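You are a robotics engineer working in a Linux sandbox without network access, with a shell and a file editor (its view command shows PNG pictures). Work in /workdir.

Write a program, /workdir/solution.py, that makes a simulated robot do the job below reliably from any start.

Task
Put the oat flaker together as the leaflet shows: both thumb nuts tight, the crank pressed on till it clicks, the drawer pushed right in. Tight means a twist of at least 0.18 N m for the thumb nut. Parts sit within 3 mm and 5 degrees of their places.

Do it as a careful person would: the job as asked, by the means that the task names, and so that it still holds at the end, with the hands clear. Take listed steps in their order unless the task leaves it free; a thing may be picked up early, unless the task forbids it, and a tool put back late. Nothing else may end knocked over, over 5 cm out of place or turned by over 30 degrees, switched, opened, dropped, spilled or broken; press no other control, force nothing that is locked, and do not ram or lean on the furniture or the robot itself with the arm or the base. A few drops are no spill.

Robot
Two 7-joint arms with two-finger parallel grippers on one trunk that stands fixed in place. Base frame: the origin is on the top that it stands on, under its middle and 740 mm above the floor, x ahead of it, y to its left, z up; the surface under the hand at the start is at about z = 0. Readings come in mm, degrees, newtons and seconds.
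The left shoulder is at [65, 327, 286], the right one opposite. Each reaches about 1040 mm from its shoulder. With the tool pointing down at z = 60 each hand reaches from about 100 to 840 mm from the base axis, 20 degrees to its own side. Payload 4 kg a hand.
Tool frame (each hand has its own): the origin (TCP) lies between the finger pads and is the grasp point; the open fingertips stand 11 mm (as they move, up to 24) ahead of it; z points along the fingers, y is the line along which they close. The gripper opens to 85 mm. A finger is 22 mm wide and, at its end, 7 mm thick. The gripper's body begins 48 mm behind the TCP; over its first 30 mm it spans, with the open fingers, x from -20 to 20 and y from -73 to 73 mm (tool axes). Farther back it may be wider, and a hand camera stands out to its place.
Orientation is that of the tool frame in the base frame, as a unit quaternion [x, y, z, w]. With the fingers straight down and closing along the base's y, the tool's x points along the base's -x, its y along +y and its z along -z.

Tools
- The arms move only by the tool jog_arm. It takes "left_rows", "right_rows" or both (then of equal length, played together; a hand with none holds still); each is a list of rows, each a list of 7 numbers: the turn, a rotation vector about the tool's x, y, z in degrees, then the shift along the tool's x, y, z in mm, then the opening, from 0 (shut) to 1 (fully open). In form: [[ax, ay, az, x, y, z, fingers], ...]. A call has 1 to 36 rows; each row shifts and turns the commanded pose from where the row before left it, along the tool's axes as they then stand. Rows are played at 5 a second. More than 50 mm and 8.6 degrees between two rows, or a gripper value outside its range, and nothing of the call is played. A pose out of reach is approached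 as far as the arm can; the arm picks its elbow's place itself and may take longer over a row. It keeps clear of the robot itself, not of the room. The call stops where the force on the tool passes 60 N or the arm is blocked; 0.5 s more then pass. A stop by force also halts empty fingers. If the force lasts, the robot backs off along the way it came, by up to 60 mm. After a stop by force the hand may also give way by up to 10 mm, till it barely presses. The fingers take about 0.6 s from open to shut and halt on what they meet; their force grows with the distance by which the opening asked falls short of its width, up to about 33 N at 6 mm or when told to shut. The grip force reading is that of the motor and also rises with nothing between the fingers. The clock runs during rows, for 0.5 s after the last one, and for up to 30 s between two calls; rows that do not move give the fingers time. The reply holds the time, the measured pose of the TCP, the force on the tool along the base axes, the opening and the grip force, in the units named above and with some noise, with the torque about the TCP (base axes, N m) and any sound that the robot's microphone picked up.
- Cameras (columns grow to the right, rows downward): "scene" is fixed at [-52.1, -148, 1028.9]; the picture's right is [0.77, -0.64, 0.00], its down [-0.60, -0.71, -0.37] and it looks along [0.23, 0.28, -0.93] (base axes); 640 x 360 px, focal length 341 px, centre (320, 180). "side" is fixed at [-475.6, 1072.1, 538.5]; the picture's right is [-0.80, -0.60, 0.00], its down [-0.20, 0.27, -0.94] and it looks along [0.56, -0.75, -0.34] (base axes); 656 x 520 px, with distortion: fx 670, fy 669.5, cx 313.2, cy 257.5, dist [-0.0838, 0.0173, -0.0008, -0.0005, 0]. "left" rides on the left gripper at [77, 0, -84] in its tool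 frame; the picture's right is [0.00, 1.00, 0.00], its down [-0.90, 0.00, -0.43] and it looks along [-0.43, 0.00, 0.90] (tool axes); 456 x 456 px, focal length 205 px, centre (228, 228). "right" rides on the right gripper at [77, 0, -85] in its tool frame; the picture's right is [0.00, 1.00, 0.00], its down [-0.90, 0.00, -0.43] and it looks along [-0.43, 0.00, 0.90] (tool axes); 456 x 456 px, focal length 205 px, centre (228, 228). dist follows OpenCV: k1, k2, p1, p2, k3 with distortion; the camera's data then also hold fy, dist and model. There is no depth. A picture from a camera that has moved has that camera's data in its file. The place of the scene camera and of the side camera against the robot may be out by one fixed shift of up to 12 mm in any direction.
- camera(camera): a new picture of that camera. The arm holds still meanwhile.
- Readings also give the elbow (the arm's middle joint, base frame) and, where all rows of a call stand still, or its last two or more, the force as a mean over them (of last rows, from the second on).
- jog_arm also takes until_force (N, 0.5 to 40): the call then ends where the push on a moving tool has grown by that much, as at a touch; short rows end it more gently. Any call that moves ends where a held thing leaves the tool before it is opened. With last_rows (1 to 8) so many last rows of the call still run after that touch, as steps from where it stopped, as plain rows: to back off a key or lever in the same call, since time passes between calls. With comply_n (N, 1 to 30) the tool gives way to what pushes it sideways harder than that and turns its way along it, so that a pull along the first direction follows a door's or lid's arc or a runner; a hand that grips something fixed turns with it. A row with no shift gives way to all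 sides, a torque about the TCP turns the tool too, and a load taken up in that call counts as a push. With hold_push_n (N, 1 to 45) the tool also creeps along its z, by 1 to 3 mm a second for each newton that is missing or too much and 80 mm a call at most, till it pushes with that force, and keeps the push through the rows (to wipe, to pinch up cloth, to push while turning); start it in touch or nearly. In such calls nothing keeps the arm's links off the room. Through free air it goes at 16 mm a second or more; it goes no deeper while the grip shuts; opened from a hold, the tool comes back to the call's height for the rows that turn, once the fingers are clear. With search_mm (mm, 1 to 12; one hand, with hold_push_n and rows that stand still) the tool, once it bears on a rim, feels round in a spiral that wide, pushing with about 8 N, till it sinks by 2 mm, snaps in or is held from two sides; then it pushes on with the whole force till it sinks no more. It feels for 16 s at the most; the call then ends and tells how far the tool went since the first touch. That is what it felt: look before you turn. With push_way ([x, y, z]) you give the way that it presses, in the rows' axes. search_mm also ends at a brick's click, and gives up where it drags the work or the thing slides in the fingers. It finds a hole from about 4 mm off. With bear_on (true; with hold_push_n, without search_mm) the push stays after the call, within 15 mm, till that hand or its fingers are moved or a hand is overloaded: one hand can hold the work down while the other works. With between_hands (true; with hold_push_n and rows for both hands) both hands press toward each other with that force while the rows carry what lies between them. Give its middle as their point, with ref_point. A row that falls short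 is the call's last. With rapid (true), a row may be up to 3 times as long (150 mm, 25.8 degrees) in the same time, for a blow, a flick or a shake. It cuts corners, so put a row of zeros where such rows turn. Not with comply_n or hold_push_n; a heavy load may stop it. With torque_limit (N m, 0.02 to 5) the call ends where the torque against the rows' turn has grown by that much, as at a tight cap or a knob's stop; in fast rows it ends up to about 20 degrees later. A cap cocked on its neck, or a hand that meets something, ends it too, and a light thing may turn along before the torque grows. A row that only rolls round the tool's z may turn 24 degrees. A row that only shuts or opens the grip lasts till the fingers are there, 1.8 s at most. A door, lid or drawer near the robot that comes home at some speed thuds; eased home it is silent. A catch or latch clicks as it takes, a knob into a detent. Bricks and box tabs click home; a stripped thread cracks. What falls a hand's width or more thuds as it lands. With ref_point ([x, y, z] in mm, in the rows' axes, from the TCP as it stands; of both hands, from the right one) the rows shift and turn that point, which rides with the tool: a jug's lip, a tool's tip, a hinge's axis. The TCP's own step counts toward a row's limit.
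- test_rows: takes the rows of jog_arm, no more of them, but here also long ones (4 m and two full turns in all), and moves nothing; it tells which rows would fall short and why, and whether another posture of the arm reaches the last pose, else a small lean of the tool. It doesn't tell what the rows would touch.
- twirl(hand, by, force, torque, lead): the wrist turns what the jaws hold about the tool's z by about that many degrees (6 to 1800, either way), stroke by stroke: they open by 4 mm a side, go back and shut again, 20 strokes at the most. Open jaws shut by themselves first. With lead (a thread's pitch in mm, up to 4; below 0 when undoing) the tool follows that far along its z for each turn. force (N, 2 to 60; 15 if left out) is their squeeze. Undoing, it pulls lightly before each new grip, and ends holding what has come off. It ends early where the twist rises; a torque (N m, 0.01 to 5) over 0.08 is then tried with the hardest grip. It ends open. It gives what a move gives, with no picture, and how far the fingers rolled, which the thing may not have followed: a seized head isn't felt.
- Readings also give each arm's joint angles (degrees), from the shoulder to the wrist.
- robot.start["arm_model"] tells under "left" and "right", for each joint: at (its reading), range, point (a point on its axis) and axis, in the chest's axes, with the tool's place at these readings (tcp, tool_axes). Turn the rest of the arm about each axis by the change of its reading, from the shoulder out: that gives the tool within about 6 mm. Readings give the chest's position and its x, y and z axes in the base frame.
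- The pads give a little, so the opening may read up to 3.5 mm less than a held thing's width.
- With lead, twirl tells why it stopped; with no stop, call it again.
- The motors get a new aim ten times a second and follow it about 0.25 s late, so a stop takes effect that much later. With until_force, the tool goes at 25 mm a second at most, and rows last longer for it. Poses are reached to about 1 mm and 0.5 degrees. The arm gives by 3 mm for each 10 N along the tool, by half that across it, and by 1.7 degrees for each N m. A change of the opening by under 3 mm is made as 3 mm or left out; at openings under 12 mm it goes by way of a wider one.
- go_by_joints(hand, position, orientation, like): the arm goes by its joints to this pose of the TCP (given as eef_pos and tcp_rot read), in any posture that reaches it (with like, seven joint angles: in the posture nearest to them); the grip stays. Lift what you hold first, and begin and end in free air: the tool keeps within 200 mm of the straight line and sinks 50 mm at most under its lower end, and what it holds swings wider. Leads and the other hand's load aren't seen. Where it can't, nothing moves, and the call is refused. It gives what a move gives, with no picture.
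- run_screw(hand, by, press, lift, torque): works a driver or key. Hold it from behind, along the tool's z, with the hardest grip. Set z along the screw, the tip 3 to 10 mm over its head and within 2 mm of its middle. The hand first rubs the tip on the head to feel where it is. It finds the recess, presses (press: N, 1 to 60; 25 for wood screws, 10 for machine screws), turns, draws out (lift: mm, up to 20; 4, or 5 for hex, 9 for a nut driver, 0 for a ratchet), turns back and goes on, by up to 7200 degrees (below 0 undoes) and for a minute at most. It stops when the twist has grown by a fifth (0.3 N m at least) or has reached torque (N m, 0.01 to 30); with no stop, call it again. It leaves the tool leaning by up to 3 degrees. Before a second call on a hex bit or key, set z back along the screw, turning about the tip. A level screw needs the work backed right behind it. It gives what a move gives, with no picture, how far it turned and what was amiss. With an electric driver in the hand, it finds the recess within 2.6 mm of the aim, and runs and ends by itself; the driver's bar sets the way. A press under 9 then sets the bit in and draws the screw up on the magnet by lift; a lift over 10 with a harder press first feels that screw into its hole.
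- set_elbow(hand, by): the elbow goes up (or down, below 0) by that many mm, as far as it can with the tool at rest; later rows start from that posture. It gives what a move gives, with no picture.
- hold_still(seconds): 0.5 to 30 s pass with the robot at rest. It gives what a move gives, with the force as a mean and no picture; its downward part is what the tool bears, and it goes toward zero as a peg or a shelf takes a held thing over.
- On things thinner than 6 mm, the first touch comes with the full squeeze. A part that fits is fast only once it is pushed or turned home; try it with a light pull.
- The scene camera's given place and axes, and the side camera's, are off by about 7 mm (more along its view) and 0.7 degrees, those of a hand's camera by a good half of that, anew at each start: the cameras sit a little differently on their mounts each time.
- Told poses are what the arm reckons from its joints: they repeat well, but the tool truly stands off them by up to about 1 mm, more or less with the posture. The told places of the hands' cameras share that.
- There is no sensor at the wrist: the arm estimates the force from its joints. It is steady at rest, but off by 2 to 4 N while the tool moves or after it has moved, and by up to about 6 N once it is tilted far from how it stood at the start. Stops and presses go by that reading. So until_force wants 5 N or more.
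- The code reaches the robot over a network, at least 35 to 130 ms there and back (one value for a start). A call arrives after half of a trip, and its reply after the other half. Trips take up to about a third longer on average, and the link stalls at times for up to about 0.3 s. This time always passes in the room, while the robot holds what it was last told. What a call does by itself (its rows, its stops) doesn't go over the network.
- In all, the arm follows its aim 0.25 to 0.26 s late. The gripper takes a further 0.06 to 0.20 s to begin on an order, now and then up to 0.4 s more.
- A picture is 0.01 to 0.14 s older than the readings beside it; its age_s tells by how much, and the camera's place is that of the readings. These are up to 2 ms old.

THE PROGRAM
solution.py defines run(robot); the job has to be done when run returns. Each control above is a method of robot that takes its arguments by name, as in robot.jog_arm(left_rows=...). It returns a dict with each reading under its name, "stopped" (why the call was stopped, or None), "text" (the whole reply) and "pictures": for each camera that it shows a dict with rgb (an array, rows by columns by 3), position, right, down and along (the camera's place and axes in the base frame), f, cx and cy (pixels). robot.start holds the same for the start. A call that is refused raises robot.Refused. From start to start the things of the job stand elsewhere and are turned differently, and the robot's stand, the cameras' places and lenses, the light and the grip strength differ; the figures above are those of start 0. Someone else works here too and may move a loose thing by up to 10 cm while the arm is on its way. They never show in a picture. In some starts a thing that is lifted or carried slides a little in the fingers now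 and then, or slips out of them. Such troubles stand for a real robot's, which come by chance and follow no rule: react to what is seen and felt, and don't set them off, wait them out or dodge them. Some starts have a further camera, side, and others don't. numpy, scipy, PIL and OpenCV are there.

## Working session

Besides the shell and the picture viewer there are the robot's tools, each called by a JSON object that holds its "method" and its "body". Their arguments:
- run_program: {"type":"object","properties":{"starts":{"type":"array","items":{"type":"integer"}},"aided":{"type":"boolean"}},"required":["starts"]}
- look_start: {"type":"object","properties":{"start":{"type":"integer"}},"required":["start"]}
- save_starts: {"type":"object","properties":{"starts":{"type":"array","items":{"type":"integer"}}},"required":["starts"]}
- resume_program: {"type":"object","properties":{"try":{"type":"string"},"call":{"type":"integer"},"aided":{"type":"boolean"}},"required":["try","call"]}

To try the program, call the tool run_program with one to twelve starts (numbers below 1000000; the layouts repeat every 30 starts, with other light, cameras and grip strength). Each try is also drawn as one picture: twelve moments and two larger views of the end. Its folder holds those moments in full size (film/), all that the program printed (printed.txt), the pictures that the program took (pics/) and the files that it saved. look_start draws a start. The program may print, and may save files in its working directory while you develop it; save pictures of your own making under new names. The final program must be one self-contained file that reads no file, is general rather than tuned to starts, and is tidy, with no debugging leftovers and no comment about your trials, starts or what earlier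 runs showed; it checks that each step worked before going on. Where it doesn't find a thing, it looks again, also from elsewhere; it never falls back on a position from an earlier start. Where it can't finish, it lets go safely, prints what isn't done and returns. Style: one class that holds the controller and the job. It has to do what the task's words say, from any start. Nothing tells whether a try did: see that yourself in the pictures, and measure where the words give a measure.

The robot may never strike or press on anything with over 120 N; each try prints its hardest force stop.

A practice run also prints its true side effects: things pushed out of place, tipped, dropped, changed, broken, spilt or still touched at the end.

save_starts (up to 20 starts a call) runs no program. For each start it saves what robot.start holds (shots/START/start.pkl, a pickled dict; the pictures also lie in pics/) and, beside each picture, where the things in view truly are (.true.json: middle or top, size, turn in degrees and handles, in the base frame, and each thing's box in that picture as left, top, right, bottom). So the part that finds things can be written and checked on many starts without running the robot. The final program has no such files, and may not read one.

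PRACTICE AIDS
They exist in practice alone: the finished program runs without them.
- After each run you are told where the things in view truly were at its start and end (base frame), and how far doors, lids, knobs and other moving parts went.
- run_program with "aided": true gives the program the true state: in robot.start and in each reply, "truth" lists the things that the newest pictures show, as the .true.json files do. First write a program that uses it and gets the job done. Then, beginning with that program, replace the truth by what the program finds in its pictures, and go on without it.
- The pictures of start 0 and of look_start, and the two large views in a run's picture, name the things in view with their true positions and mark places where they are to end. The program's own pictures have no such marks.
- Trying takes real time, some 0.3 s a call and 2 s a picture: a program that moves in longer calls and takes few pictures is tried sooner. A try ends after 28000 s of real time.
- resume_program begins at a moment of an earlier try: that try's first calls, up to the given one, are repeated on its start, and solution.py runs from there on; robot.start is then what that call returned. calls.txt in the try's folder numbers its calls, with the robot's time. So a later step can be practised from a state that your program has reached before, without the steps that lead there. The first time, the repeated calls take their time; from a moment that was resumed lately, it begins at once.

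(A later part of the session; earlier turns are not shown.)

```bash
cd /workdir && ls -la . src tmp | head -100 && wc -l src/*.py && cat build.sh && cat tail_common.py tail_dev.py tail_final.py off.py
```

```text
.:
total 232
drwxr-xr-x  9 agent agent  4096 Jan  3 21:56 .
drwxr-xr-x 22 root  root   4096 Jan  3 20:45 ..
drwxr-xr-x  2 agent agent  4096 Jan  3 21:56 __pycache__
-rw-r--r--  1 agent agent  1477 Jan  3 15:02 b1.py
-rw-r--r--  1 agent agent  2377 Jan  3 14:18 base.py
-rwxr-xr-x  1 agent agent   254 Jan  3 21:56 build.sh
-rw-r--r--  1 agent agent  2612 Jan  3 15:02 bundle.py
-rw-r--r--  1 agent agent   860 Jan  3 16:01 crop.py
-rw-r--r--  1 agent agent  1633 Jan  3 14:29 dev.py
-rw-r--r--  1 agent agent  3483 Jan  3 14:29 geofit.py
-rw-r--r--  1 agent agent  3427 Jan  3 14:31 geofit2.py
-rw-r--r--  1 agent agent  3272 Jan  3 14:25 meas.py
-rw-r--r--  1 agent agent   768 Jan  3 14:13 mont.py
-rw-r--r--  1 agent agent   783 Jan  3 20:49 off.py
-rw-r--r--  1 agent agent  1464 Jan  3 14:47 ov.py
drwxr-xr-x  2 agent agent  4096 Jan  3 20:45 pics
-rw-r--r--  1 agent agent   686 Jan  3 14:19 pk.py
drwxr-xr-x 33 agent agent  4096 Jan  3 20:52 runs
drwxr-xr-x 32 agent agent  4096 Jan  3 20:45 shots
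-rw-r--r--  1 agent agent 90810 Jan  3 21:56 solution.py
drwxr-xr-x  2 agent agent  4096 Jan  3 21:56 src
drwxr-xr-x  3 agent agent  4096 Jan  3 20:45 start0
-rw-r--r--  1 agent agent   852 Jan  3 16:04 state.py
-rw-r--r--  1 agent agent   574 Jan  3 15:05 t1.py
-rw-r--r--  1 agent agent   317 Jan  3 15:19 t2.py
-rw-r--r--  1 agent agent  1288 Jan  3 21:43 t3.py
-rw-r--r--  1 agent agent   997 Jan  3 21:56 t4.py
-rw-r--r--  1 agent agent  1218 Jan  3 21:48 t5.py
-rw-r--r--  1 agent agent   473 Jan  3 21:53 t6.py
-rw-r--r--  1 agent agent  2209 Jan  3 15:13 tail_aided.py
-rw-r--r--  1 agent agent  3156 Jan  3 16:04 tail_common.py
-rw-r--r--  1 agent agent   488 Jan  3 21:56 tail_dev.py
-rw-r--r--  1 agent agent    48 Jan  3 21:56 tail_final.py
-rw-r--r--  1 agent agent   762 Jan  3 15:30 tail_survey.py
drwxr-xr-x  3 agent agent  4096 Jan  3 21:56 tmp

src:
total 112
drwxr-xr-x 2 agent agent  4096 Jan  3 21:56 .
drwxr-xr-x 9 agent agent  4096 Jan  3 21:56 ..
-rw-r--r-- 1 agent agent  8197 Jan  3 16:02 a_geo.py
-rw-r--r-- 1 agent agent 13536 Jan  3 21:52 b_parts.py
-rw-r--r-- 1 agent agent  9793 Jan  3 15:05 c_vis.py
-rw-r--r-- 1 agent agent  7932 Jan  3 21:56 d_find.py
-rw-r--r-- 1 agent agent 13531 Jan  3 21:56 f_job.py
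-rw-r--r-- 1 agent agent 13907 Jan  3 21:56 g_look.py
-rw-r--r-- 1 agent agent  4900 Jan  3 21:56 h_plan.py
-rw-r--r-- 1 agent agent 15370 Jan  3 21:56 i_work.py

tmp:
total 3452
drwxr-xr-x 3 agent agent    4096 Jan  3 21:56 .
drwxr-xr-x 9 agent agent    4096 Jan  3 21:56 ..
-rw-r--r-- 1 agent agent  876608 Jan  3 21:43 a.png
-rw-r--r-- 1 agent agent  503146 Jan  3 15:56 b.png
-rw-r--r-- 1 agent agent     224 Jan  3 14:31 d3.npy
-rw-r--r-- 1 agent agent     176 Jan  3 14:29 d3l.npy
-rw-r--r-- 1 agent agent    1583 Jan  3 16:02 fitnut.py
-rw-r--r-- 1 agent agent 1671692 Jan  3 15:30 o.png
-rw-r--r-- 1 agent agent     989 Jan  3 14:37 o.py
-rw-r--r-- 1 agent agent     251 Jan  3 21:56 o1.txt
-rw-r--r-- 1 agent agent  408383 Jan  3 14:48 o2.png
-rw-r--r-- 1 agent agent     251 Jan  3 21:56 o2.txt
drwxr-xr-x 2 agent agent    4096 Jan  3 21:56 src_bak1
-rw-r--r-- 1 agent agent    4406 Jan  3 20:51 state.py
-rw-r--r-- 1 agent agent     954 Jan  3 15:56 tail_close.py
-rw-r--r-- 1 agent agent     693 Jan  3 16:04 tail_nut.py
-rw-r--r-- 1 agent agent     611 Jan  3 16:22 tail_nut2.py
-rw-r--r-- 1 agent agent     515 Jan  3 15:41 tail_q.py
-rw-r--r-- 1 agent agent     876 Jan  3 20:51 tail_rest.py
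  216 src/a_geo.py
  280 src/b_parts.py
  199 src/c_vis.py
  141 src/d_find.py
  278 src/f_job.py
  246 src/g_look.py
   94 src/h_plan.py
  295 src/i_work.py
 1749 total
#!/bin/bash
# ./build.sh final | ./build.sh <tail files>
cd /workdir
if [ "$1" = final ]; then cat src/[a-i]_*.py tail_final.py | grep -v '# DEV$' > solution.py
else cat src/[a-i]_*.py tail_common.py $1 > solution.py; fi
python -m py_compile solution.py


import pickle,traceback
np.set_printoptions(precision=2,suppress=True,linewidth=200)
SHAPES.setdefault('leaflet',shape([prism((-210,210),[(-96,0),(96,0),(96,265),(92,265)])],step=8))
SHAPES.setdefault('board',shape([box((-110,110),(-100,100),(0,8))],step=6))
KIND={'oat flaker frame':'frame','bearing block':'block','roller cover':'cover','oat hopper':'hopper','oat drawer':'drawer','thumb nut':'nut','flaker crank':'crank','oat flaker leaflet':'leaflet','hopper board':'board','roller board':'board'}
def from_truth(truth):
    out={}
    for t in truth:
        n=t['name']
        if 'size' not in t: continue
        T=pose(t['centre'],turn(Z,t['yaw']))
        k=KIND.get(n,n)
        if k not in SHAPES: continue
        if k=='frame': T=T@pose((0,20,-78))
        if k=='short roller': T=T@spin(Z,-90)
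        if k=='long roller': T=T@spin(Z,-90)@pose((-14.3,0,0))
        if k=='block': T=T@(spin(Y,180) if t['tilt']>170 else np.eye(4))@pose((0,0,2.7))
        if k=='cover': T=T@pose((0,0,-3))
        if k=='hopper': T=T@pose((0,0,-39))
        if k=='nut': T=T@pose((0,0,-8.7))
        if k=='drawer': T=T@pose((0,10,-23))
        if k=='crank': T=T@spin(Z,5)@pose((-34.5,-29,0))@spin(X,90)
        if k in('leaflet','board'): T[2,3]=0
        name=n if k=='board' else k
        if k in('block','nut'): name=('left ' if 'left '+k not in out else 'right ')+k
        out[name]=Rec(kind=k,pose=T)
    return out
CENTRE={'frame':(0,-20,78),'long roller':(14.5,0,0),'block':(0,0,-3),'cover':(0,0,3),'hopper':(0,0,39),'nut':(0,0,8.7),'drawer':(0,-10,23),'crank':(33,0,-30)}
def instrument(j,dump=True):
    robot=j.robot;cam=robot.camera;last={}
    def camera(**k):
        r=cam(**k);last['truth']=r.get('truth');return r
    robot.camera=camera
    snap=j.snap;cnt=[0]
    def s2(hand):
        v=snap(hand);cnt[0]+=1
        if dump: pickle.dump(dict(view=vars(v)|dict(image=v.image.astype(np.uint8)),things={n:vars(t) for n,t in j.things.items()},hand=hand,held=j.arms[hand].held and vars(j.arms[hand].held),truth=last['truth'],clock=j.reading['clock'],fitted=list(j.fitted),mounts={h:a.mount for h,a in j.arms.items()},opening={h:a.opening for h,a in j.arms.items()}),open(f'v{cnt[0]:03d}.pkl','wb'))
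        return v
    j.snap=s2
    def error(name,T):
        k=j.things[name].kind;c=place(T,CENTRE.get(k,(0,0,0)))
        ts=[t for t in last.get('truth') or [] if KIND.get(t['name'],t['name'])==k and 'centre' in t]
        if not ts: return f'[v{cnt[0]}]'
        t=min(ts,key=lambda t:np.linalg.norm(c-t['centre']))
        return f"[v{cnt[0]}] err {(c-t['centre']).round(1)} tilt {angle_between(T[:3,0 if k in ROLLERS+('crank',) else 2],Z):.1f}/{t['tilt']}"
    j.error=error;j.last=last;j.cnt=cnt
def restore(robot):
    import base64
    d=pickle.loads(base64.b64decode(STATE));j=FlakerAssembly(robot);j.things={n:Rec(**t) for n,t in d['things'].items()};j.fitted=d['fitted']
    for h,a in j.arms.items(): a.mount=d['mounts'][h];a.opening=d.get('opening',{}).get(h,j.width(h))
    if d['held']: j.arms[d['hand']].held=Rec(**d['held']);j.arms[d['hand']].opening=0
    instrument(j);j.last['truth']=robot.start.get('truth');return j
def run(robot):
    import builtins,time
    j=FlakerAssembly(robot);instrument(j);pr=builtins.print;log=open('log.txt','w');t0=time.time()
    def p(*a,**k):
        s=' '.join(map(str,a));log.write(s+'\n');log.flush()
        if s[0].isupper() or s[:3].strip().isupper() and s[2:6].isupper(): pr(f"[{j.reading['clock']:.0f}s v{j.cnt[0]}]",s[:200])
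    builtins.print=p
    try: j.run()
    finally: builtins.print=pr;print('real',round(time.time()-t0),'cpu',round(time.process_time()))
def run(robot):
    FlakerAssembly(robot).run()
# offline job object on a saved layout
from bundle import *
import json
exec(compile(open('/workdir/src/f_job.py').read(),'f_job','exec'));exec(open('/workdir/tail_common.py').read())
def truth_of(s):
    out=[]
    for f in sorted(glob.glob(f'/workdir/shots/{s}/pics/*.true.json')):
        d=json.load(open(f));d=d if isinstance(d,list) else d['things']
        for t in d:
            if 'centre' in t and not any(t['name']==o['name'] and t['centre']==o['centre'] for o in out): out.append(t)
    return out
def job(s,n=0):
    class R: start=load(f'/workdir/shots/{s}/start.pkl')
    j=FlakerAssembly(R);j.things=from_truth(truth_of(s))
    for q in SEATS[:n]: put(j,q)
    return j
def put(j,q): j.things[q.name]=Rec(kind=q.kind,pose=j.in_frame(q.pose));j.fitted.append(q.name)
```

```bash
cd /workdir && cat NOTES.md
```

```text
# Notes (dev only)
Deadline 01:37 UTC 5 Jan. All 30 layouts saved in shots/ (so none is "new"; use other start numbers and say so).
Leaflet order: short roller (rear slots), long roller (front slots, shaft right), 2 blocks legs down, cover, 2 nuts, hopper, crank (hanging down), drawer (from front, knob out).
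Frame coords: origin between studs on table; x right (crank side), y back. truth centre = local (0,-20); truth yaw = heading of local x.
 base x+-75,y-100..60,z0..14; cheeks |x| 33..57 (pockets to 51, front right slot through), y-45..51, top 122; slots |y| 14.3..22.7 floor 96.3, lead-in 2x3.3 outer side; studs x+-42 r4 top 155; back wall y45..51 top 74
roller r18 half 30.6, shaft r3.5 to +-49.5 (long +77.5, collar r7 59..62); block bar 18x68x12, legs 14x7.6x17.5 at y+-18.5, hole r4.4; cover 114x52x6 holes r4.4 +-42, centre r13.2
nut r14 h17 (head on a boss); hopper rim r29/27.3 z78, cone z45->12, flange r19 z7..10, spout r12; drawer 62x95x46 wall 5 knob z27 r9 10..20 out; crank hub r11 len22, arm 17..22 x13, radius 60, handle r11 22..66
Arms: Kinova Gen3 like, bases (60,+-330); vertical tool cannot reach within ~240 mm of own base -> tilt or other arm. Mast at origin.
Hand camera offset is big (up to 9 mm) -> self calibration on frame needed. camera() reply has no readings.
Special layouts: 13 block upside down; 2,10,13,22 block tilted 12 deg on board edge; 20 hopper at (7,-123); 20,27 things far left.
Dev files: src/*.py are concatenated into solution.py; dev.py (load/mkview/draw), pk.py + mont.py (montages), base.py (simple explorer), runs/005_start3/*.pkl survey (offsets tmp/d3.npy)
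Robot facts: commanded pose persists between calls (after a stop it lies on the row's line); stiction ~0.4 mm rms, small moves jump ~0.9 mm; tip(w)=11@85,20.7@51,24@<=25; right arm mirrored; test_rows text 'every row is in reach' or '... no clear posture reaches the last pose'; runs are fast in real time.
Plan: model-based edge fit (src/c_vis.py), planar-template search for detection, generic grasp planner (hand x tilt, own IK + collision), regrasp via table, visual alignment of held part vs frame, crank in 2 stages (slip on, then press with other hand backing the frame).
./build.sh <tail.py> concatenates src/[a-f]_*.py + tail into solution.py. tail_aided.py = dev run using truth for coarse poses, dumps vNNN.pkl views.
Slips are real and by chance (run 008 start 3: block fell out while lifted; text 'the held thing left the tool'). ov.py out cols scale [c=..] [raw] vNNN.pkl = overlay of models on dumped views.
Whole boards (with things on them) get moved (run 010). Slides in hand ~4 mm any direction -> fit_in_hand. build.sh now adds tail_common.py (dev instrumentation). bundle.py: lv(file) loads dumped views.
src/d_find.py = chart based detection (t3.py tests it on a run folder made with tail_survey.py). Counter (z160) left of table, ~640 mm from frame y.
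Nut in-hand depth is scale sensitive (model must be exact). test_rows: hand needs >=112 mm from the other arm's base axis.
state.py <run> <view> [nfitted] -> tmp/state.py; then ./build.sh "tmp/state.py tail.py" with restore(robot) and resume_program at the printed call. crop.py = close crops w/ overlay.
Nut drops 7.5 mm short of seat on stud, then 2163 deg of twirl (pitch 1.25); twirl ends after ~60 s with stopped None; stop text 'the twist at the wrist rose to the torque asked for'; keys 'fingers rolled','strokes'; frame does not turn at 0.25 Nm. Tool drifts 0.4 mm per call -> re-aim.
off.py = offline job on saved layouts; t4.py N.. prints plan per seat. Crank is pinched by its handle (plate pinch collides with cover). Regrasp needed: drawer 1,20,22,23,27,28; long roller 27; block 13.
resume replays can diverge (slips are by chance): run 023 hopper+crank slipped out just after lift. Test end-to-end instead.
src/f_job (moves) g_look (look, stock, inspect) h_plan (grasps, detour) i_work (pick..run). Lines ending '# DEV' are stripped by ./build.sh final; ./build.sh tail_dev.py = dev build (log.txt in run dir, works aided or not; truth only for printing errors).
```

```bash
cd /workdir && cat src/a_geo.py src/b_parts.py
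```

```text
"""Puts the oat flaker together: rollers, bearing blocks, cover, nuts, hopper, crank, drawer.

Lengths are in mm and angles in degrees.  A pose is a 4 x 4 matrix in the base frame.
"""
import itertools
from types import SimpleNamespace as Rec

import cv2
import numpy as np
from scipy.spatial import ConvexHull
from scipy.spatial.transform import Rotation

X, Y, Z = np.eye(3)


# ---------------------------------------------------------------- poses

def unit(v):
    return v / (np.linalg.norm(v, axis=-1, keepdims=True) + 1e-12)


def turn(axis, angle):
    return cv2.Rodrigues(np.radians(angle) * np.asarray(axis, float))[0]


def pose(p=(0, 0, 0), R=None):
    T = np.eye(4)
    T[:3, 3] = p
    if R is not None:
        T[:3, :3] = R
    return T


def spin(axis, angle):
    return pose(R=turn(axis, angle))


def inv(T):
    return pose(-T[:3, 3] @ T[:3, :3], T[:3, :3].T)


def place(T, points):
    return np.asarray(points, float) @ T[:3, :3].T + T[:3, 3]


def shifted(T, by):
    return pose(T[:3, 3] + by, T[:3, :3])


def rotvec(R):
    return Rotation.from_matrix(R).as_rotvec(degrees=True)


def gap(A, B):
    """Shift and turn (base axes) that take pose A to pose B."""
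    return np.r_[B[:3, 3] - A[:3, 3], rotvec(B[:3, :3] @ A[:3, :3].T)]


def nudged(T, step):
    return pose(T[:3, 3] + step[:3], turn(step[3:6], 1) @ T[:3, :3])


def apart(A, B):
    step = gap(A, B)
    return np.linalg.norm(step[:3]), np.linalg.norm(step[3:])


def between(A, B, step, twist):
    """Poses on the straight way from A to B, at most so many mm and degrees apart."""
    move = gap(A, B)
    count = int(max(np.linalg.norm(move[:3]) / step, np.linalg.norm(move[3:]) / twist)) + 1
    return [nudged(A, move * (i + 1) / count) for i in range(count)]


def sweep(A, B, swing):
    """Poses from A to B, both included, turning about the upright the way round nearest to swing."""
    whole = B[:3, :3] @ A[:3, :3].T
    yaw = np.degrees(np.arctan2(whole[1, 0] - whole[0, 1], whole[0, 0] + whole[1, 1]))
    yaw += 360 * round((swing - yaw) / 360)
    move = gap(A, pose(B[:3, 3], turn(Z, -yaw) @ B[:3, :3]))
    count = int(max(np.linalg.norm(move[:3]) / 24, (abs(yaw) + np.linalg.norm(move[3:])) / 8)) + 1
    return [nudged(nudged(A, move * t), np.r_[0, 0, 0, 0, 0, yaw * t]) for t in np.linspace(0, 1, count + 1)]


def raised(T, height):
    return shifted(T, (height - T[2, 3]) * Z)


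def heading(v):
    return np.degrees(np.arctan2(v[1], v[0]))


def angle_between(a, b):
    return np.degrees(np.arccos(np.clip(unit(a) @ unit(b), -1, 1)))


# ---------------------------------------------------------------- shapes

def box(xs, ys, zs):
    return np.array(list(itertools.product(xs, ys, zs)), float)


def prism(xs, outline_yz):
    return np.array([(x, y, z) for x in xs for y, z in outline_yz], float)


def circle(centre, axis, radius, count):
    """Points and tangents of a circle."""
    a = unit(np.cross(axis, (0.0, 1.0, 0.001)))
    b = np.cross(axis, a)
    t = np.linspace(0, 2 * np.pi, count, endpoint=False)[:, None]
    return centre + radius * (np.cos(t) * a + np.sin(t) * b), np.cos(t) * b - np.sin(t) * a


def faces(corners):
    planes = ConvexHull(corners).equations
    return planes[np.sort(np.unique(planes.round(2) + 0.0, axis=0, return_index=True)[1])]


def convex_set(solids):
    planes = [faces(s) for s in solids]
    return Rec(planes=np.vstack(planes).astype(np.float32),
               first=np.cumsum([0] + [len(p) for p in planes[:-1]]))


def clearance(body, points):
    """About how far each point lies outside a set of convex solids; below 0 is inside."""
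    side = points.astype(np.float32) @ body.planes[:, :3].T + body.planes[:, 3]
    return np.maximum.reduceat(side, body.first, axis=-1).min(-1)


def hidden(body, points, eye, shrink=0.05):
    """Which points a set of convex solids hides from the eye."""
    normals, offsets = body.planes[:, :3].T, body.planes[:, 3] + np.float32(shrink)
    near = points.astype(np.float32) @ normals + offsets
    fall = near - (eye.astype(np.float32) @ normals + offsets)
    t = near / np.where(abs(fall) < 1e-6, np.float32(1e-6), fall)
    enter = np.maximum.reduceat(np.where(fall > -1e-6, t, 0), body.first, axis=1)
    leave = np.minimum.reduceat(np.where(fall > -1e-6, 1, t), body.first, axis=1)
    return (np.maximum(enter, 0) < np.minimum(leave, 1)).any(1)


def shape(solids=(), turned=(), holes=(), unseen=(), step=2.5):
    """A part made of convex solids and turned bodies (origin, axis, [(along, radius), ...]).

    holes are rims (centre, axis, radius); unseen solids hide things but give no edges.
    """
    points, tangents, cones = [], [], []
    for corners in solids:
        planes = faces(corners)
        on = abs(corners @ planes[:, :3].T + planes[:, 3]) < 0.02
        for i, j in itertools.combinations(range(len(corners)), 2):
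            if (on[i] & on[j]).sum() >= 2:
                run = corners[j] - corners[i]
                count = int(np.linalg.norm(run) / step + 0.63) or 1
                points.append(corners[i] + (np.arange(count)[:, None] + 0.5) / count * run)
                tangents.append(np.tile(unit(run), (count, 1)))
    drums, bends = [], []
    rims = list(holes)
    for origin, axis, profile in turned:
        slopes = unit(np.diff([(profile[0][0], 0), *profile, (profile[-1][0], 0)], axis=0))
        for (s, r), before, after in zip(profile, slopes, slopes[1:]):
            centre = np.add(origin, s * axis)
            if before @ after < 0.62:
                rims.append((centre, axis, r))
            else:
                p, t = circle(centre, axis, r, int(6.3 * r / step))
                bends.append((p, t, *(along * unit(p - centre) - out * axis for along, out in (before, after))))
        for (s0, r0), (s1, r1) in zip(profile, profile[1:]):
            if abs(s1 - s0) > 0.2:
                ends = np.add(origin, s0 * axis), np.add(origin, s1 * axis)
                cones.append((ends[0], ends[1], r0, r1))
                drums.append(np.vstack([circle(ends[0], axis, r0, 16)[0],
                                        circle(ends[1], axis, r1, 16)[0]]))
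    body = convex_set([*solids, *drums, *unseen])
    if points:
        p, t = np.vstack(points), np.vstack(tangents)
        a = unit(np.cross(t, (0.31, 0.53, 0.79)))
        w = np.linspace(0, 2 * np.pi, 24, endpoint=False)[:, None, None]
        around = p + 0.3 * (np.cos(w) * a + np.sin(w) * np.cross(t, a))
        filled = (clearance(body, around) < 0).sum(0)
        crease = (abs(filled - 12) > 1) & (filled < 23)
        points, tangents = [p[crease]], [t[crease]]
    for centre, axis, radius in rims:
        p, t = circle(np.asarray(centre, float), axis, radius, max(14, int(6.3 * radius / step)))
        points.append(p)
        tangents.append(t)
    return Rec(body=body, points=np.vstack(points), tangents=np.vstack(tangents), cones=cones, bends=bends,
               corners=np.vstack([*solids, *drums, *unseen]), step=step)


def outline(form, eye):
    """The points and tangents of the edges and contours seen from the eye (part's frame)."""
    points, tangents = [form.points], [form.tangents]
    for p, t, one_side, other_side in form.bends:
        contour = ((eye - p) * one_side).sum(1) * ((eye - p) * other_side).sum(1) < 0
        points.append(p[contour])
        tangents.append(t[contour])
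    for a, b, r0, r1 in form.cones:
        length = np.linalg.norm(b - a)
        axis = (b - a) / length
        along = (eye - a) @ axis
        out = eye - a - along * axis
        cosine = (r0 + (r1 - r0) * along / length) / (np.linalg.norm(out) + 1e-9)
        count = int(length / form.step + 0.13)
        if abs(cosine) < 0.97 and count:
            for side in (-1, 1):
                way = cosine * unit(out) + side * np.sqrt(1 - cosine ** 2) * np.cross(axis, unit(out))
                run = b + r1 * way - a - r0 * way
                points.append(a + r0 * way + (np.arange(count)[:, None] + 0.5) / count * run)
                tangents.append(np.tile(unit(run), (count, 1)))
    points, tangents = np.vstack(points), np.vstack(tangents)
    seen = ~hidden(form.body, points, eye)
    return points[seen], tangents[seen]


# ---------------------------------------------------------------- the things of the job
# The flaker's own frame stands on the table midway between the studs: x points to the crank's
# side, y to the back.  Each part is modelled the way round that it is fitted.

CHEEK_TOP, AXLE_HEIGHT, SLOT_Y, STUD_X, STUD_TOP, BASE_TOP = 122.0, 100.0, 18.5, 42.0, 155.0, 14.0
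BOARD_TOP = 8.0
CRANK_END = [(58.8, 3.5), (58.8, 7), (61.7, 7), (61.7, 3.5), (77.2, 3.5)]
KNOB = ((0, -47.5, 27.5), -Y, [(0, 3.5), (10, 3.5), (10, 8.8), (19.7, 8.8)])


def frame_shape():
    front = [(-45, 14), (-22.7, 14), (-22.7, 118.7), (-24.7, 122), (-37, 122), (-45, 114)]
    back = [(51, 14), (22.7, 14), (22.7, 118.7), (24.7, 122), (39, 122), (51, 110)]
    closed = [(51, 14), (51, 110), (39, 122)]
    solids = [prism((-57, -51), closed + [(-37, 122), (-45, 114), (-45, 14)]),
              prism((51, 57), closed + [(-14.3, 122), (-14.3, 14)]),
              box((-33, 33), (45, 51), (14, 74))]
    for inner, outer, through in ((-33, -51, -51), (33, 51, 57)):
        solids += [prism((inner, through), front), prism((inner, outer), back),
                   box((inner, outer), (-14.3, 14.3), (14, 122)),
                   box((inner, through), (-22.7, -14.3), (14, 96.3)),
                   box((inner, outer), (14.3, 22.7), (14, 96.3))]
    studs = [((x, 0, 0), Z, [(CHEEK_TOP, 4), (STUD_TOP, 4)]) for x in (-STUD_X, STUD_X)]
    return shape(solids, studs, unseen=[box((-75, 75), (-100, 60), (0, BASE_TOP))])


def roller_shape(right_end):
    profile = [(-49.3, 3.5), (-30.5, 3.5), (-30.5, 18), (30.5, 18), (30.5, 3.5)] + right_end
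    return shape(turned=[((0, 0, 0), X, profile)], step=2)


def drawer_shape():
    solids = [box((-31, 31), (-47.5, 47.5), (0, 4))]
    for s in (-1, 1):
        solids += [box((26 * s, 31 * s), (-47.5, 47.5), (0, 46)), box((-31, 31), (42.5 * s, 47.5 * s), (0, 46))]
    return shape(solids, [KNOB])


def board_shape():
    solids = [box((-110, 110), (-100, 100), (0, BOARD_TOP - 0.6))]
    for s in (-1, 1):
        solids += [box((104 * s, 110 * s), (-100, 100), (0, BOARD_TOP)), box((-110, 110), (94 * s, 100 * s), (0, BOARD_TOP))]
    return shape(solids, step=8)


SHAPES = {
    "leaflet": shape([prism((-210, 210), [(-96, 0), (-95, 0), (48, 264), (47, 264)])], step=10,
                     unseen=[prism((-190, 190), [(-82, 24), (-60, 24), (56, 236), (34, 236)]),
                             prism((-30, 30), [(-82, 0), (96, 0), (34, 236)])]),
    "rough frame": shape([box((-75, 75), (-100, 60), (0, BASE_TOP - 1)), box((-33, 33), (45, 51), (BASE_TOP, 74))]
                         + [prism((33 * s, 57 * s), [(-45, 14), (-45, 114), (-37, 122), (39, 122), (51, 110), (51, 14)])
                            for s in (-1, 1)], step=5),
    "board": board_shape(),
    "frame": frame_shape(),
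    "short roller": roller_shape([(49.3, 3.5)]),
    "long roller": roller_shape(CRANK_END),
    "block": shape([box((-9, 9), (-34, 34), (0, 12)), box((-7, 7), (14.7, 22.3), (-17.5, 0)),
                    box((-7, 7), (-22.3, -14.7), (-17.5, 0))],
                   holes=[((0, 0, z), Z, 4.4) for z in (0, 12)], step=1.7),
    "cover": shape([box((-57, 57), (-26, 26), (0, 6))],
                   holes=[((x, 0, z), Z, r) for x, r in ((-STUD_X, 4.4), (0, 13.2), (STUD_X, 4.4)) for z in (0, 6)],
                   step=2),
    "nut": shape(turned=[((0, 0, 0), Z, [(0, 8), (5.2, 8), (5.2, 13.6), (16.8, 13.4)])],
                 holes=[((0, 0, z), Z, 3.9) for z in (0, 16.8)], step=1.2),
    "hopper": shape(turned=[((0, 0, 0), Z, [(0, 12), (7.4, 12), (7.4, 18.9), (11.4, 18.9), (11.4, 16.2),
                                            (47.5, 28.6), (77.7, 29.05)])],
                    holes=[((0, 0, 77.7), Z, 27.05)], step=2),
    "crank": shape([box((17, 22), (-6.5, 6.5), (-65, 0))],
                   [((0, 0, 0), X, [(0, 10.8), (22, 10.8)]),
                    ((0, 0, -60), X, [(22, 7), (26.9, 11.1), (61.1, 11.1), (65.6, 7)])],
                   holes=[((0, 0, 0), X, 4.1)], step=1.5),
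    "drawer": drawer_shape(),
}

# The small details that tell a part from its look-alikes, or one of its ends from the other.
MARKS = {
    "long roller": shape(turned=[((0, 0, 0), X, CRANK_END)], step=1.5),
    "nut": shape(turned=[((0, 0, 0), Z, [(16.5, 3.9), (16.8, 3.9)])], step=1.2),
    "drawer": shape(turned=[KNOB], step=1.5),
}


def rest(axis=X, angle=0, period=360, rank=0):
    """A way to lie on a level top.  It looks the same after period degrees about the upright,
    and rank tells how often the part has to be turned over before it can be fitted."""
    return Rec(pose=spin(axis, angle), period=period, rank=rank)


RESTS = {
    "leaflet": [rest()], "board": [rest(period=180)], "rough frame": [rest()],
    "short roller": [rest(period=180)], "long roller": [rest()], "cover": [rest(period=180)],
    "block": [rest(period=180), rest(X, 12), rest(Y, 90, rank=1), rest(X, 90, rank=1), rest(Y, 180, 180, rank=2)],
    "nut": [rest(period=1), rest(X, 90, rank=1), rest(X, 180, 1, rank=2)],
    "hopper": [rest(period=1), rest(X, 76, rank=1), rest(X, 90, rank=1), rest(X, 180, 1, rank=2)],
    "crank": [rest(X, 90), rest(X, -90)],
    "drawer": [rest(), rest(X, -90, rank=1), rest(Y, 90, rank=2), rest(Y, -90, rank=2), rest(Y, 180, rank=2)],
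}


def corners(kind, T):
    return place(T, SHAPES[kind].corners)


def middle(kind, T):
    return place(T, (SHAPES[kind].corners.min(0) + SHAPES[kind].corners.max(0)) / 2)


def radius(kind):
    return np.linalg.norm(SHAPES[kind].corners - middle(kind, np.eye(4)), axis=1).max()


def resting(kind, lie, spot, yaw):
    """The pose of a part that lies in a given way with its middle over a spot on a level top."""
    T = spin(Z, yaw) @ lie.pose
    return shifted(T, spot - np.r_[middle(kind, T)[:2], corners(kind, T)[:, 2].min()])


# ---------------------------------------------------------------- the robot's own shape

FULL_OPENING = 85.3


def fingertip(opening):
    """How far the fingertips stand ahead of the TCP."""
    return np.sqrt(57.15 ** 2 - (min(opening, 85.0) / 2 - 5) ** 2) - 32.5


def gripper_solids(opening):
    """Pads, knuckles and links of both fingers, then palm, body, wrist and camera (tool frame)."""
    half, tip = opening / 2, fingertip(opening)
    solids = []
    for s in (-1, 1):
        for width, corners in (
                (11, [(half, tip), (half + 7, tip), (half + 9.5, tip - 20), (half + 12, tip - 38), (half, tip - 38)]),
                (14, [(half + 1, tip - 38), (half + 16, tip - 34), (half + 31, tip - 48), (half + 1, tip - 52)]),
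                (20, [(half + 2, tip - 46), (half + 31, tip - 46), (half / 2.5 + 56, -70), (8, -84), (5, -70)])):
            solids.append(prism((-width, width), [(s * y, z) for y, z in corners]))
    return solids + [box((-20, 20), (-38, 38), (-80, -48)), box((-38, 38), (-42, 42), (-145, -72)),
                     box((-48, 75), (-48, 48), (-200, -145)), box((38, 100), (-24, 24), (-118, -74))]


def skin(solids, spacing):
    """Points all over the solids' edges and face diagonals."""
    points = []
    for corners in solids:
        for a, b in itertools.combinations(corners, 2):
            points.append(np.linspace(a, b, int(np.linalg.norm(b - a) / spacing) + 2))
    points = np.vstack(points)
    return points[np.unique((points / (0.5 * spacing)).round(), axis=0, return_index=True)[1]]


UPPER_ARM, FOREARM, WRIST_TO_TCP = 420.8, 314.3, 309.5
SWIVELS = np.radians(np.arange(-75, 76, 7.5))
TRUNK = [((0, 0, 0), (0, 0, 150), 55), ((-30, 0, 170), (-330, 0, 950), 35)]


def zyz(R):
    """Both sets of z-y-z angles of each of several rotations."""
    first = np.arctan2(R[:, 1, 2], R[:, 0, 2])
    bend = np.arccos(np.clip(R[:, 2, 2], -1, 1))
    last = np.arctan2(R[:, 2, 1], -R[:, 2, 0])
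    both = np.stack([np.c_[first, bend, last], np.c_[first + np.pi, -bend, last + np.pi]])
    return (np.degrees(both) + 180) % 360 - 180


def postures(arm, T):
    """Joint angles and elbow places that reach a tool pose, and the wrist's place."""
    wrist = T[:3, 3] - WRIST_TO_TCP * T[:3, 2]
    span = np.linalg.norm(wrist - arm.shoulder)
    if not 245 < span < UPPER_ARM + FOREARM - 12:
        return np.zeros((0, 7)), np.zeros((0, 3)), wrist
    line = (wrist - arm.shoulder) / span
    aside = unit(np.cross(Z, line))
    along = (span ** 2 + UPPER_ARM ** 2 - FOREARM ** 2) / (2 * span)
    out = np.cos(SWIVELS)[:, None] * np.cross(line, aside) + np.sin(SWIVELS)[:, None] * aside
    elbows = arm.shoulder + along * line + np.sqrt(UPPER_ARM ** 2 - along ** 2) * out
    upper, lower = unit(elbows - arm.shoulder), unit(wrist - elbows)
    hinge = unit(np.cross(upper, lower))
    shoulder = zyz(np.stack([np.cross(hinge, upper), hinge, upper], axis=2))
    hand = zyz(np.stack([np.cross(hinge, lower), hinge, lower], axis=1) @ (T[:3, :3] * (-1, -1, 1)))
    bend = np.full((len(SWIVELS), 1), angle_between(upper[0], lower[0]))
    joints = np.vstack([np.hstack([s, bend, h]) for s in shoulder for h in hand])
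    return joints * arm.signs, np.tile(elbows, (4, 1)), wrist


def line_distance(points, a, b):
    a, run = np.asarray(a, float), np.subtract(b, a)
    t = np.clip((points - a) @ run / (run @ run), 0, 1)
    return np.linalg.norm(points - a - t[..., None] * run, axis=-1)


# ---------------------------------------------------------------- ways to hold the parts

ROLLERS = ("short roller", "long roller")
LEANS = (0, -10, 10, -20, 20, -30, 30, -36, 36, -45, 45, -54, 54, -60, 60)


def pinches(kind, T):
    """Where a part can be pinched: (middle, closing axis, width, depth for the fingertips, cost)."""
    def round_about(axis, middle, width, depth, cost=0.0, rolls=(0, -12, 12, -24, 24)):
        up = T[2, :3]
        if abs(axis @ up) > 0.8:
            first = unit(np.cross(axis, (0.0, 1.0, 0.001)))
            return [(middle, turn(axis, a) @ first, width, depth, cost) for a in range(0, 180, 15)]
        return [(middle, turn(axis, a) @ unit(np.cross(axis, up)), width, depth, cost + (a / 20) ** 2) for a in rolls]

    if kind in ROLLERS:
        return round_about(X, (0, 0, 0), 36, 8 if kind == "short roller" else 5)
    if kind == "block":
        return [((0, 0, 6), X, 18, 5, 0), ((0, 0, 6), Y, 68, 4.5, 1.5), ((0, 0, 6), Z, 12, 7, 1.5)]
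    if kind == "cover":
        return [((0, 0, 3), Y, 52, 8, 0), ((0, 0, 3), Y, 52, 1.8, 2)]
    if kind == "nut":
        return round_about(Z, (0, 0, 11), 28, 6, rolls=(0,))
    if kind == "hopper":
        return round_about(Z, (0, 0, 63), 58, 12, rolls=(0,))
    if kind == "crank":
        return round_about(X, (46, 0, -60), 22, 7, rolls=(0, -12, 12))
    return [((0, -30, 32), X, 62, 10, 0)]


def grasps(kind, T):
    """Tool poses that take a part lying at T, at various leans."""
    for middle, closing, width, depth, cost in pinches(kind, T):
        closing = T[:3, :3] @ closing
        if abs(closing[2]) > 0.45:
            continue
        down = unit(closing * closing[2] - Z)
        for y, lean in itertools.product((closing, -closing), LEANS):
            ahead = np.cross(y, down) * (1 if lean >= 0 else -1)
            c, s = np.cos(np.radians(lean)), np.sin(np.radians(abs(lean)))
            z = c * down + s * ahead
            tips = place(T, middle) + depth * down + 11 * ((c - c * c + s * s) * ahead - s * down)
            tool = pose(tips - fingertip(width) * z, np.c_[np.cross(y, z), y, z])
            yield Rec(tool=tool, width=width, lean=lean, opening=None,
                      cost=cost + (lean / (24 if lean < 0 else 16)) ** 2)




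# ---------------------------------------------------------------- where the parts go

def seat(name, kind, at, depth, way=-Z, short=0.0, lean=46.0, feel=0.0):
    """A part's place in the frame, which it enters along way over so many mm.

    short: how far before its place it is let go; lean: the most that the tool may lean there;
    feel: how widely to feel for the hole if it does not go in.
    """
    return Rec(name=name, kind=kind, pose=pose(at), depth=depth, way=way, short=short, lean=lean, feel=feel)


SEATS = [
    seat("short roller", "short roller", (0, SLOT_Y, AXLE_HEIGHT), 26),
    seat("long roller", "long roller", (0, -SLOT_Y, AXLE_HEIGHT), 26, short=16),
    seat("left block", "block", (-STUD_X, 0, CHEEK_TOP), 33, feel=2),
    seat("right block", "block", (STUD_X, 0, CHEEK_TOP), 33, feel=2),
    seat("cover", "cover", (0, 0, 134), 21, feel=2),
    seat("left nut", "nut", (-STUD_X, 0, 140), 16, short=7.5, lean=1, feel=2),
    seat("right nut", "nut", (STUD_X, 0, 140), 16, short=7.5, lean=1, feel=2),
    seat("hopper", "hopper", (0, 0, 132.6), 7.4, feel=3),
    seat("crank", "crank", (62, -SLOT_Y, AXLE_HEIGHT), 17, way=-X, short=4, feel=3),
    seat("drawer", "drawer", (0, -2.5, BASE_TOP), 90, way=Y, short=52),
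]


def variants(kind):
    """The turns of a part on its seat that are just as good, each with a cost."""
    if kind == "short roller":
        return [(spin(X, a) @ spin(Z, b), 0) for a in range(0, 360, 12) for b in (0, 180)]
    if kind == "long roller":
        return [(spin(X, a), 0) for a in range(0, 360, 12)]
    if kind == "block":
        return [(spin(Z, b), 0) for b in (0, 180)]
    if kind == "cover":
        return [(flip @ spin(Z, b), 0) for b in (0, 180) for flip in (np.eye(4), shifted(spin(X, 180), 6 * Z))]
    if kind in ("nut", "hopper"):
        return [(spin(Z, b), 0) for b in range(0, 360, 30)]
    if kind == "crank":
        return [(spin(X, a), abs(a) / 30) for a in range(-130, 131, 10)]
    return [(pose(2 * Z), 0)]
```

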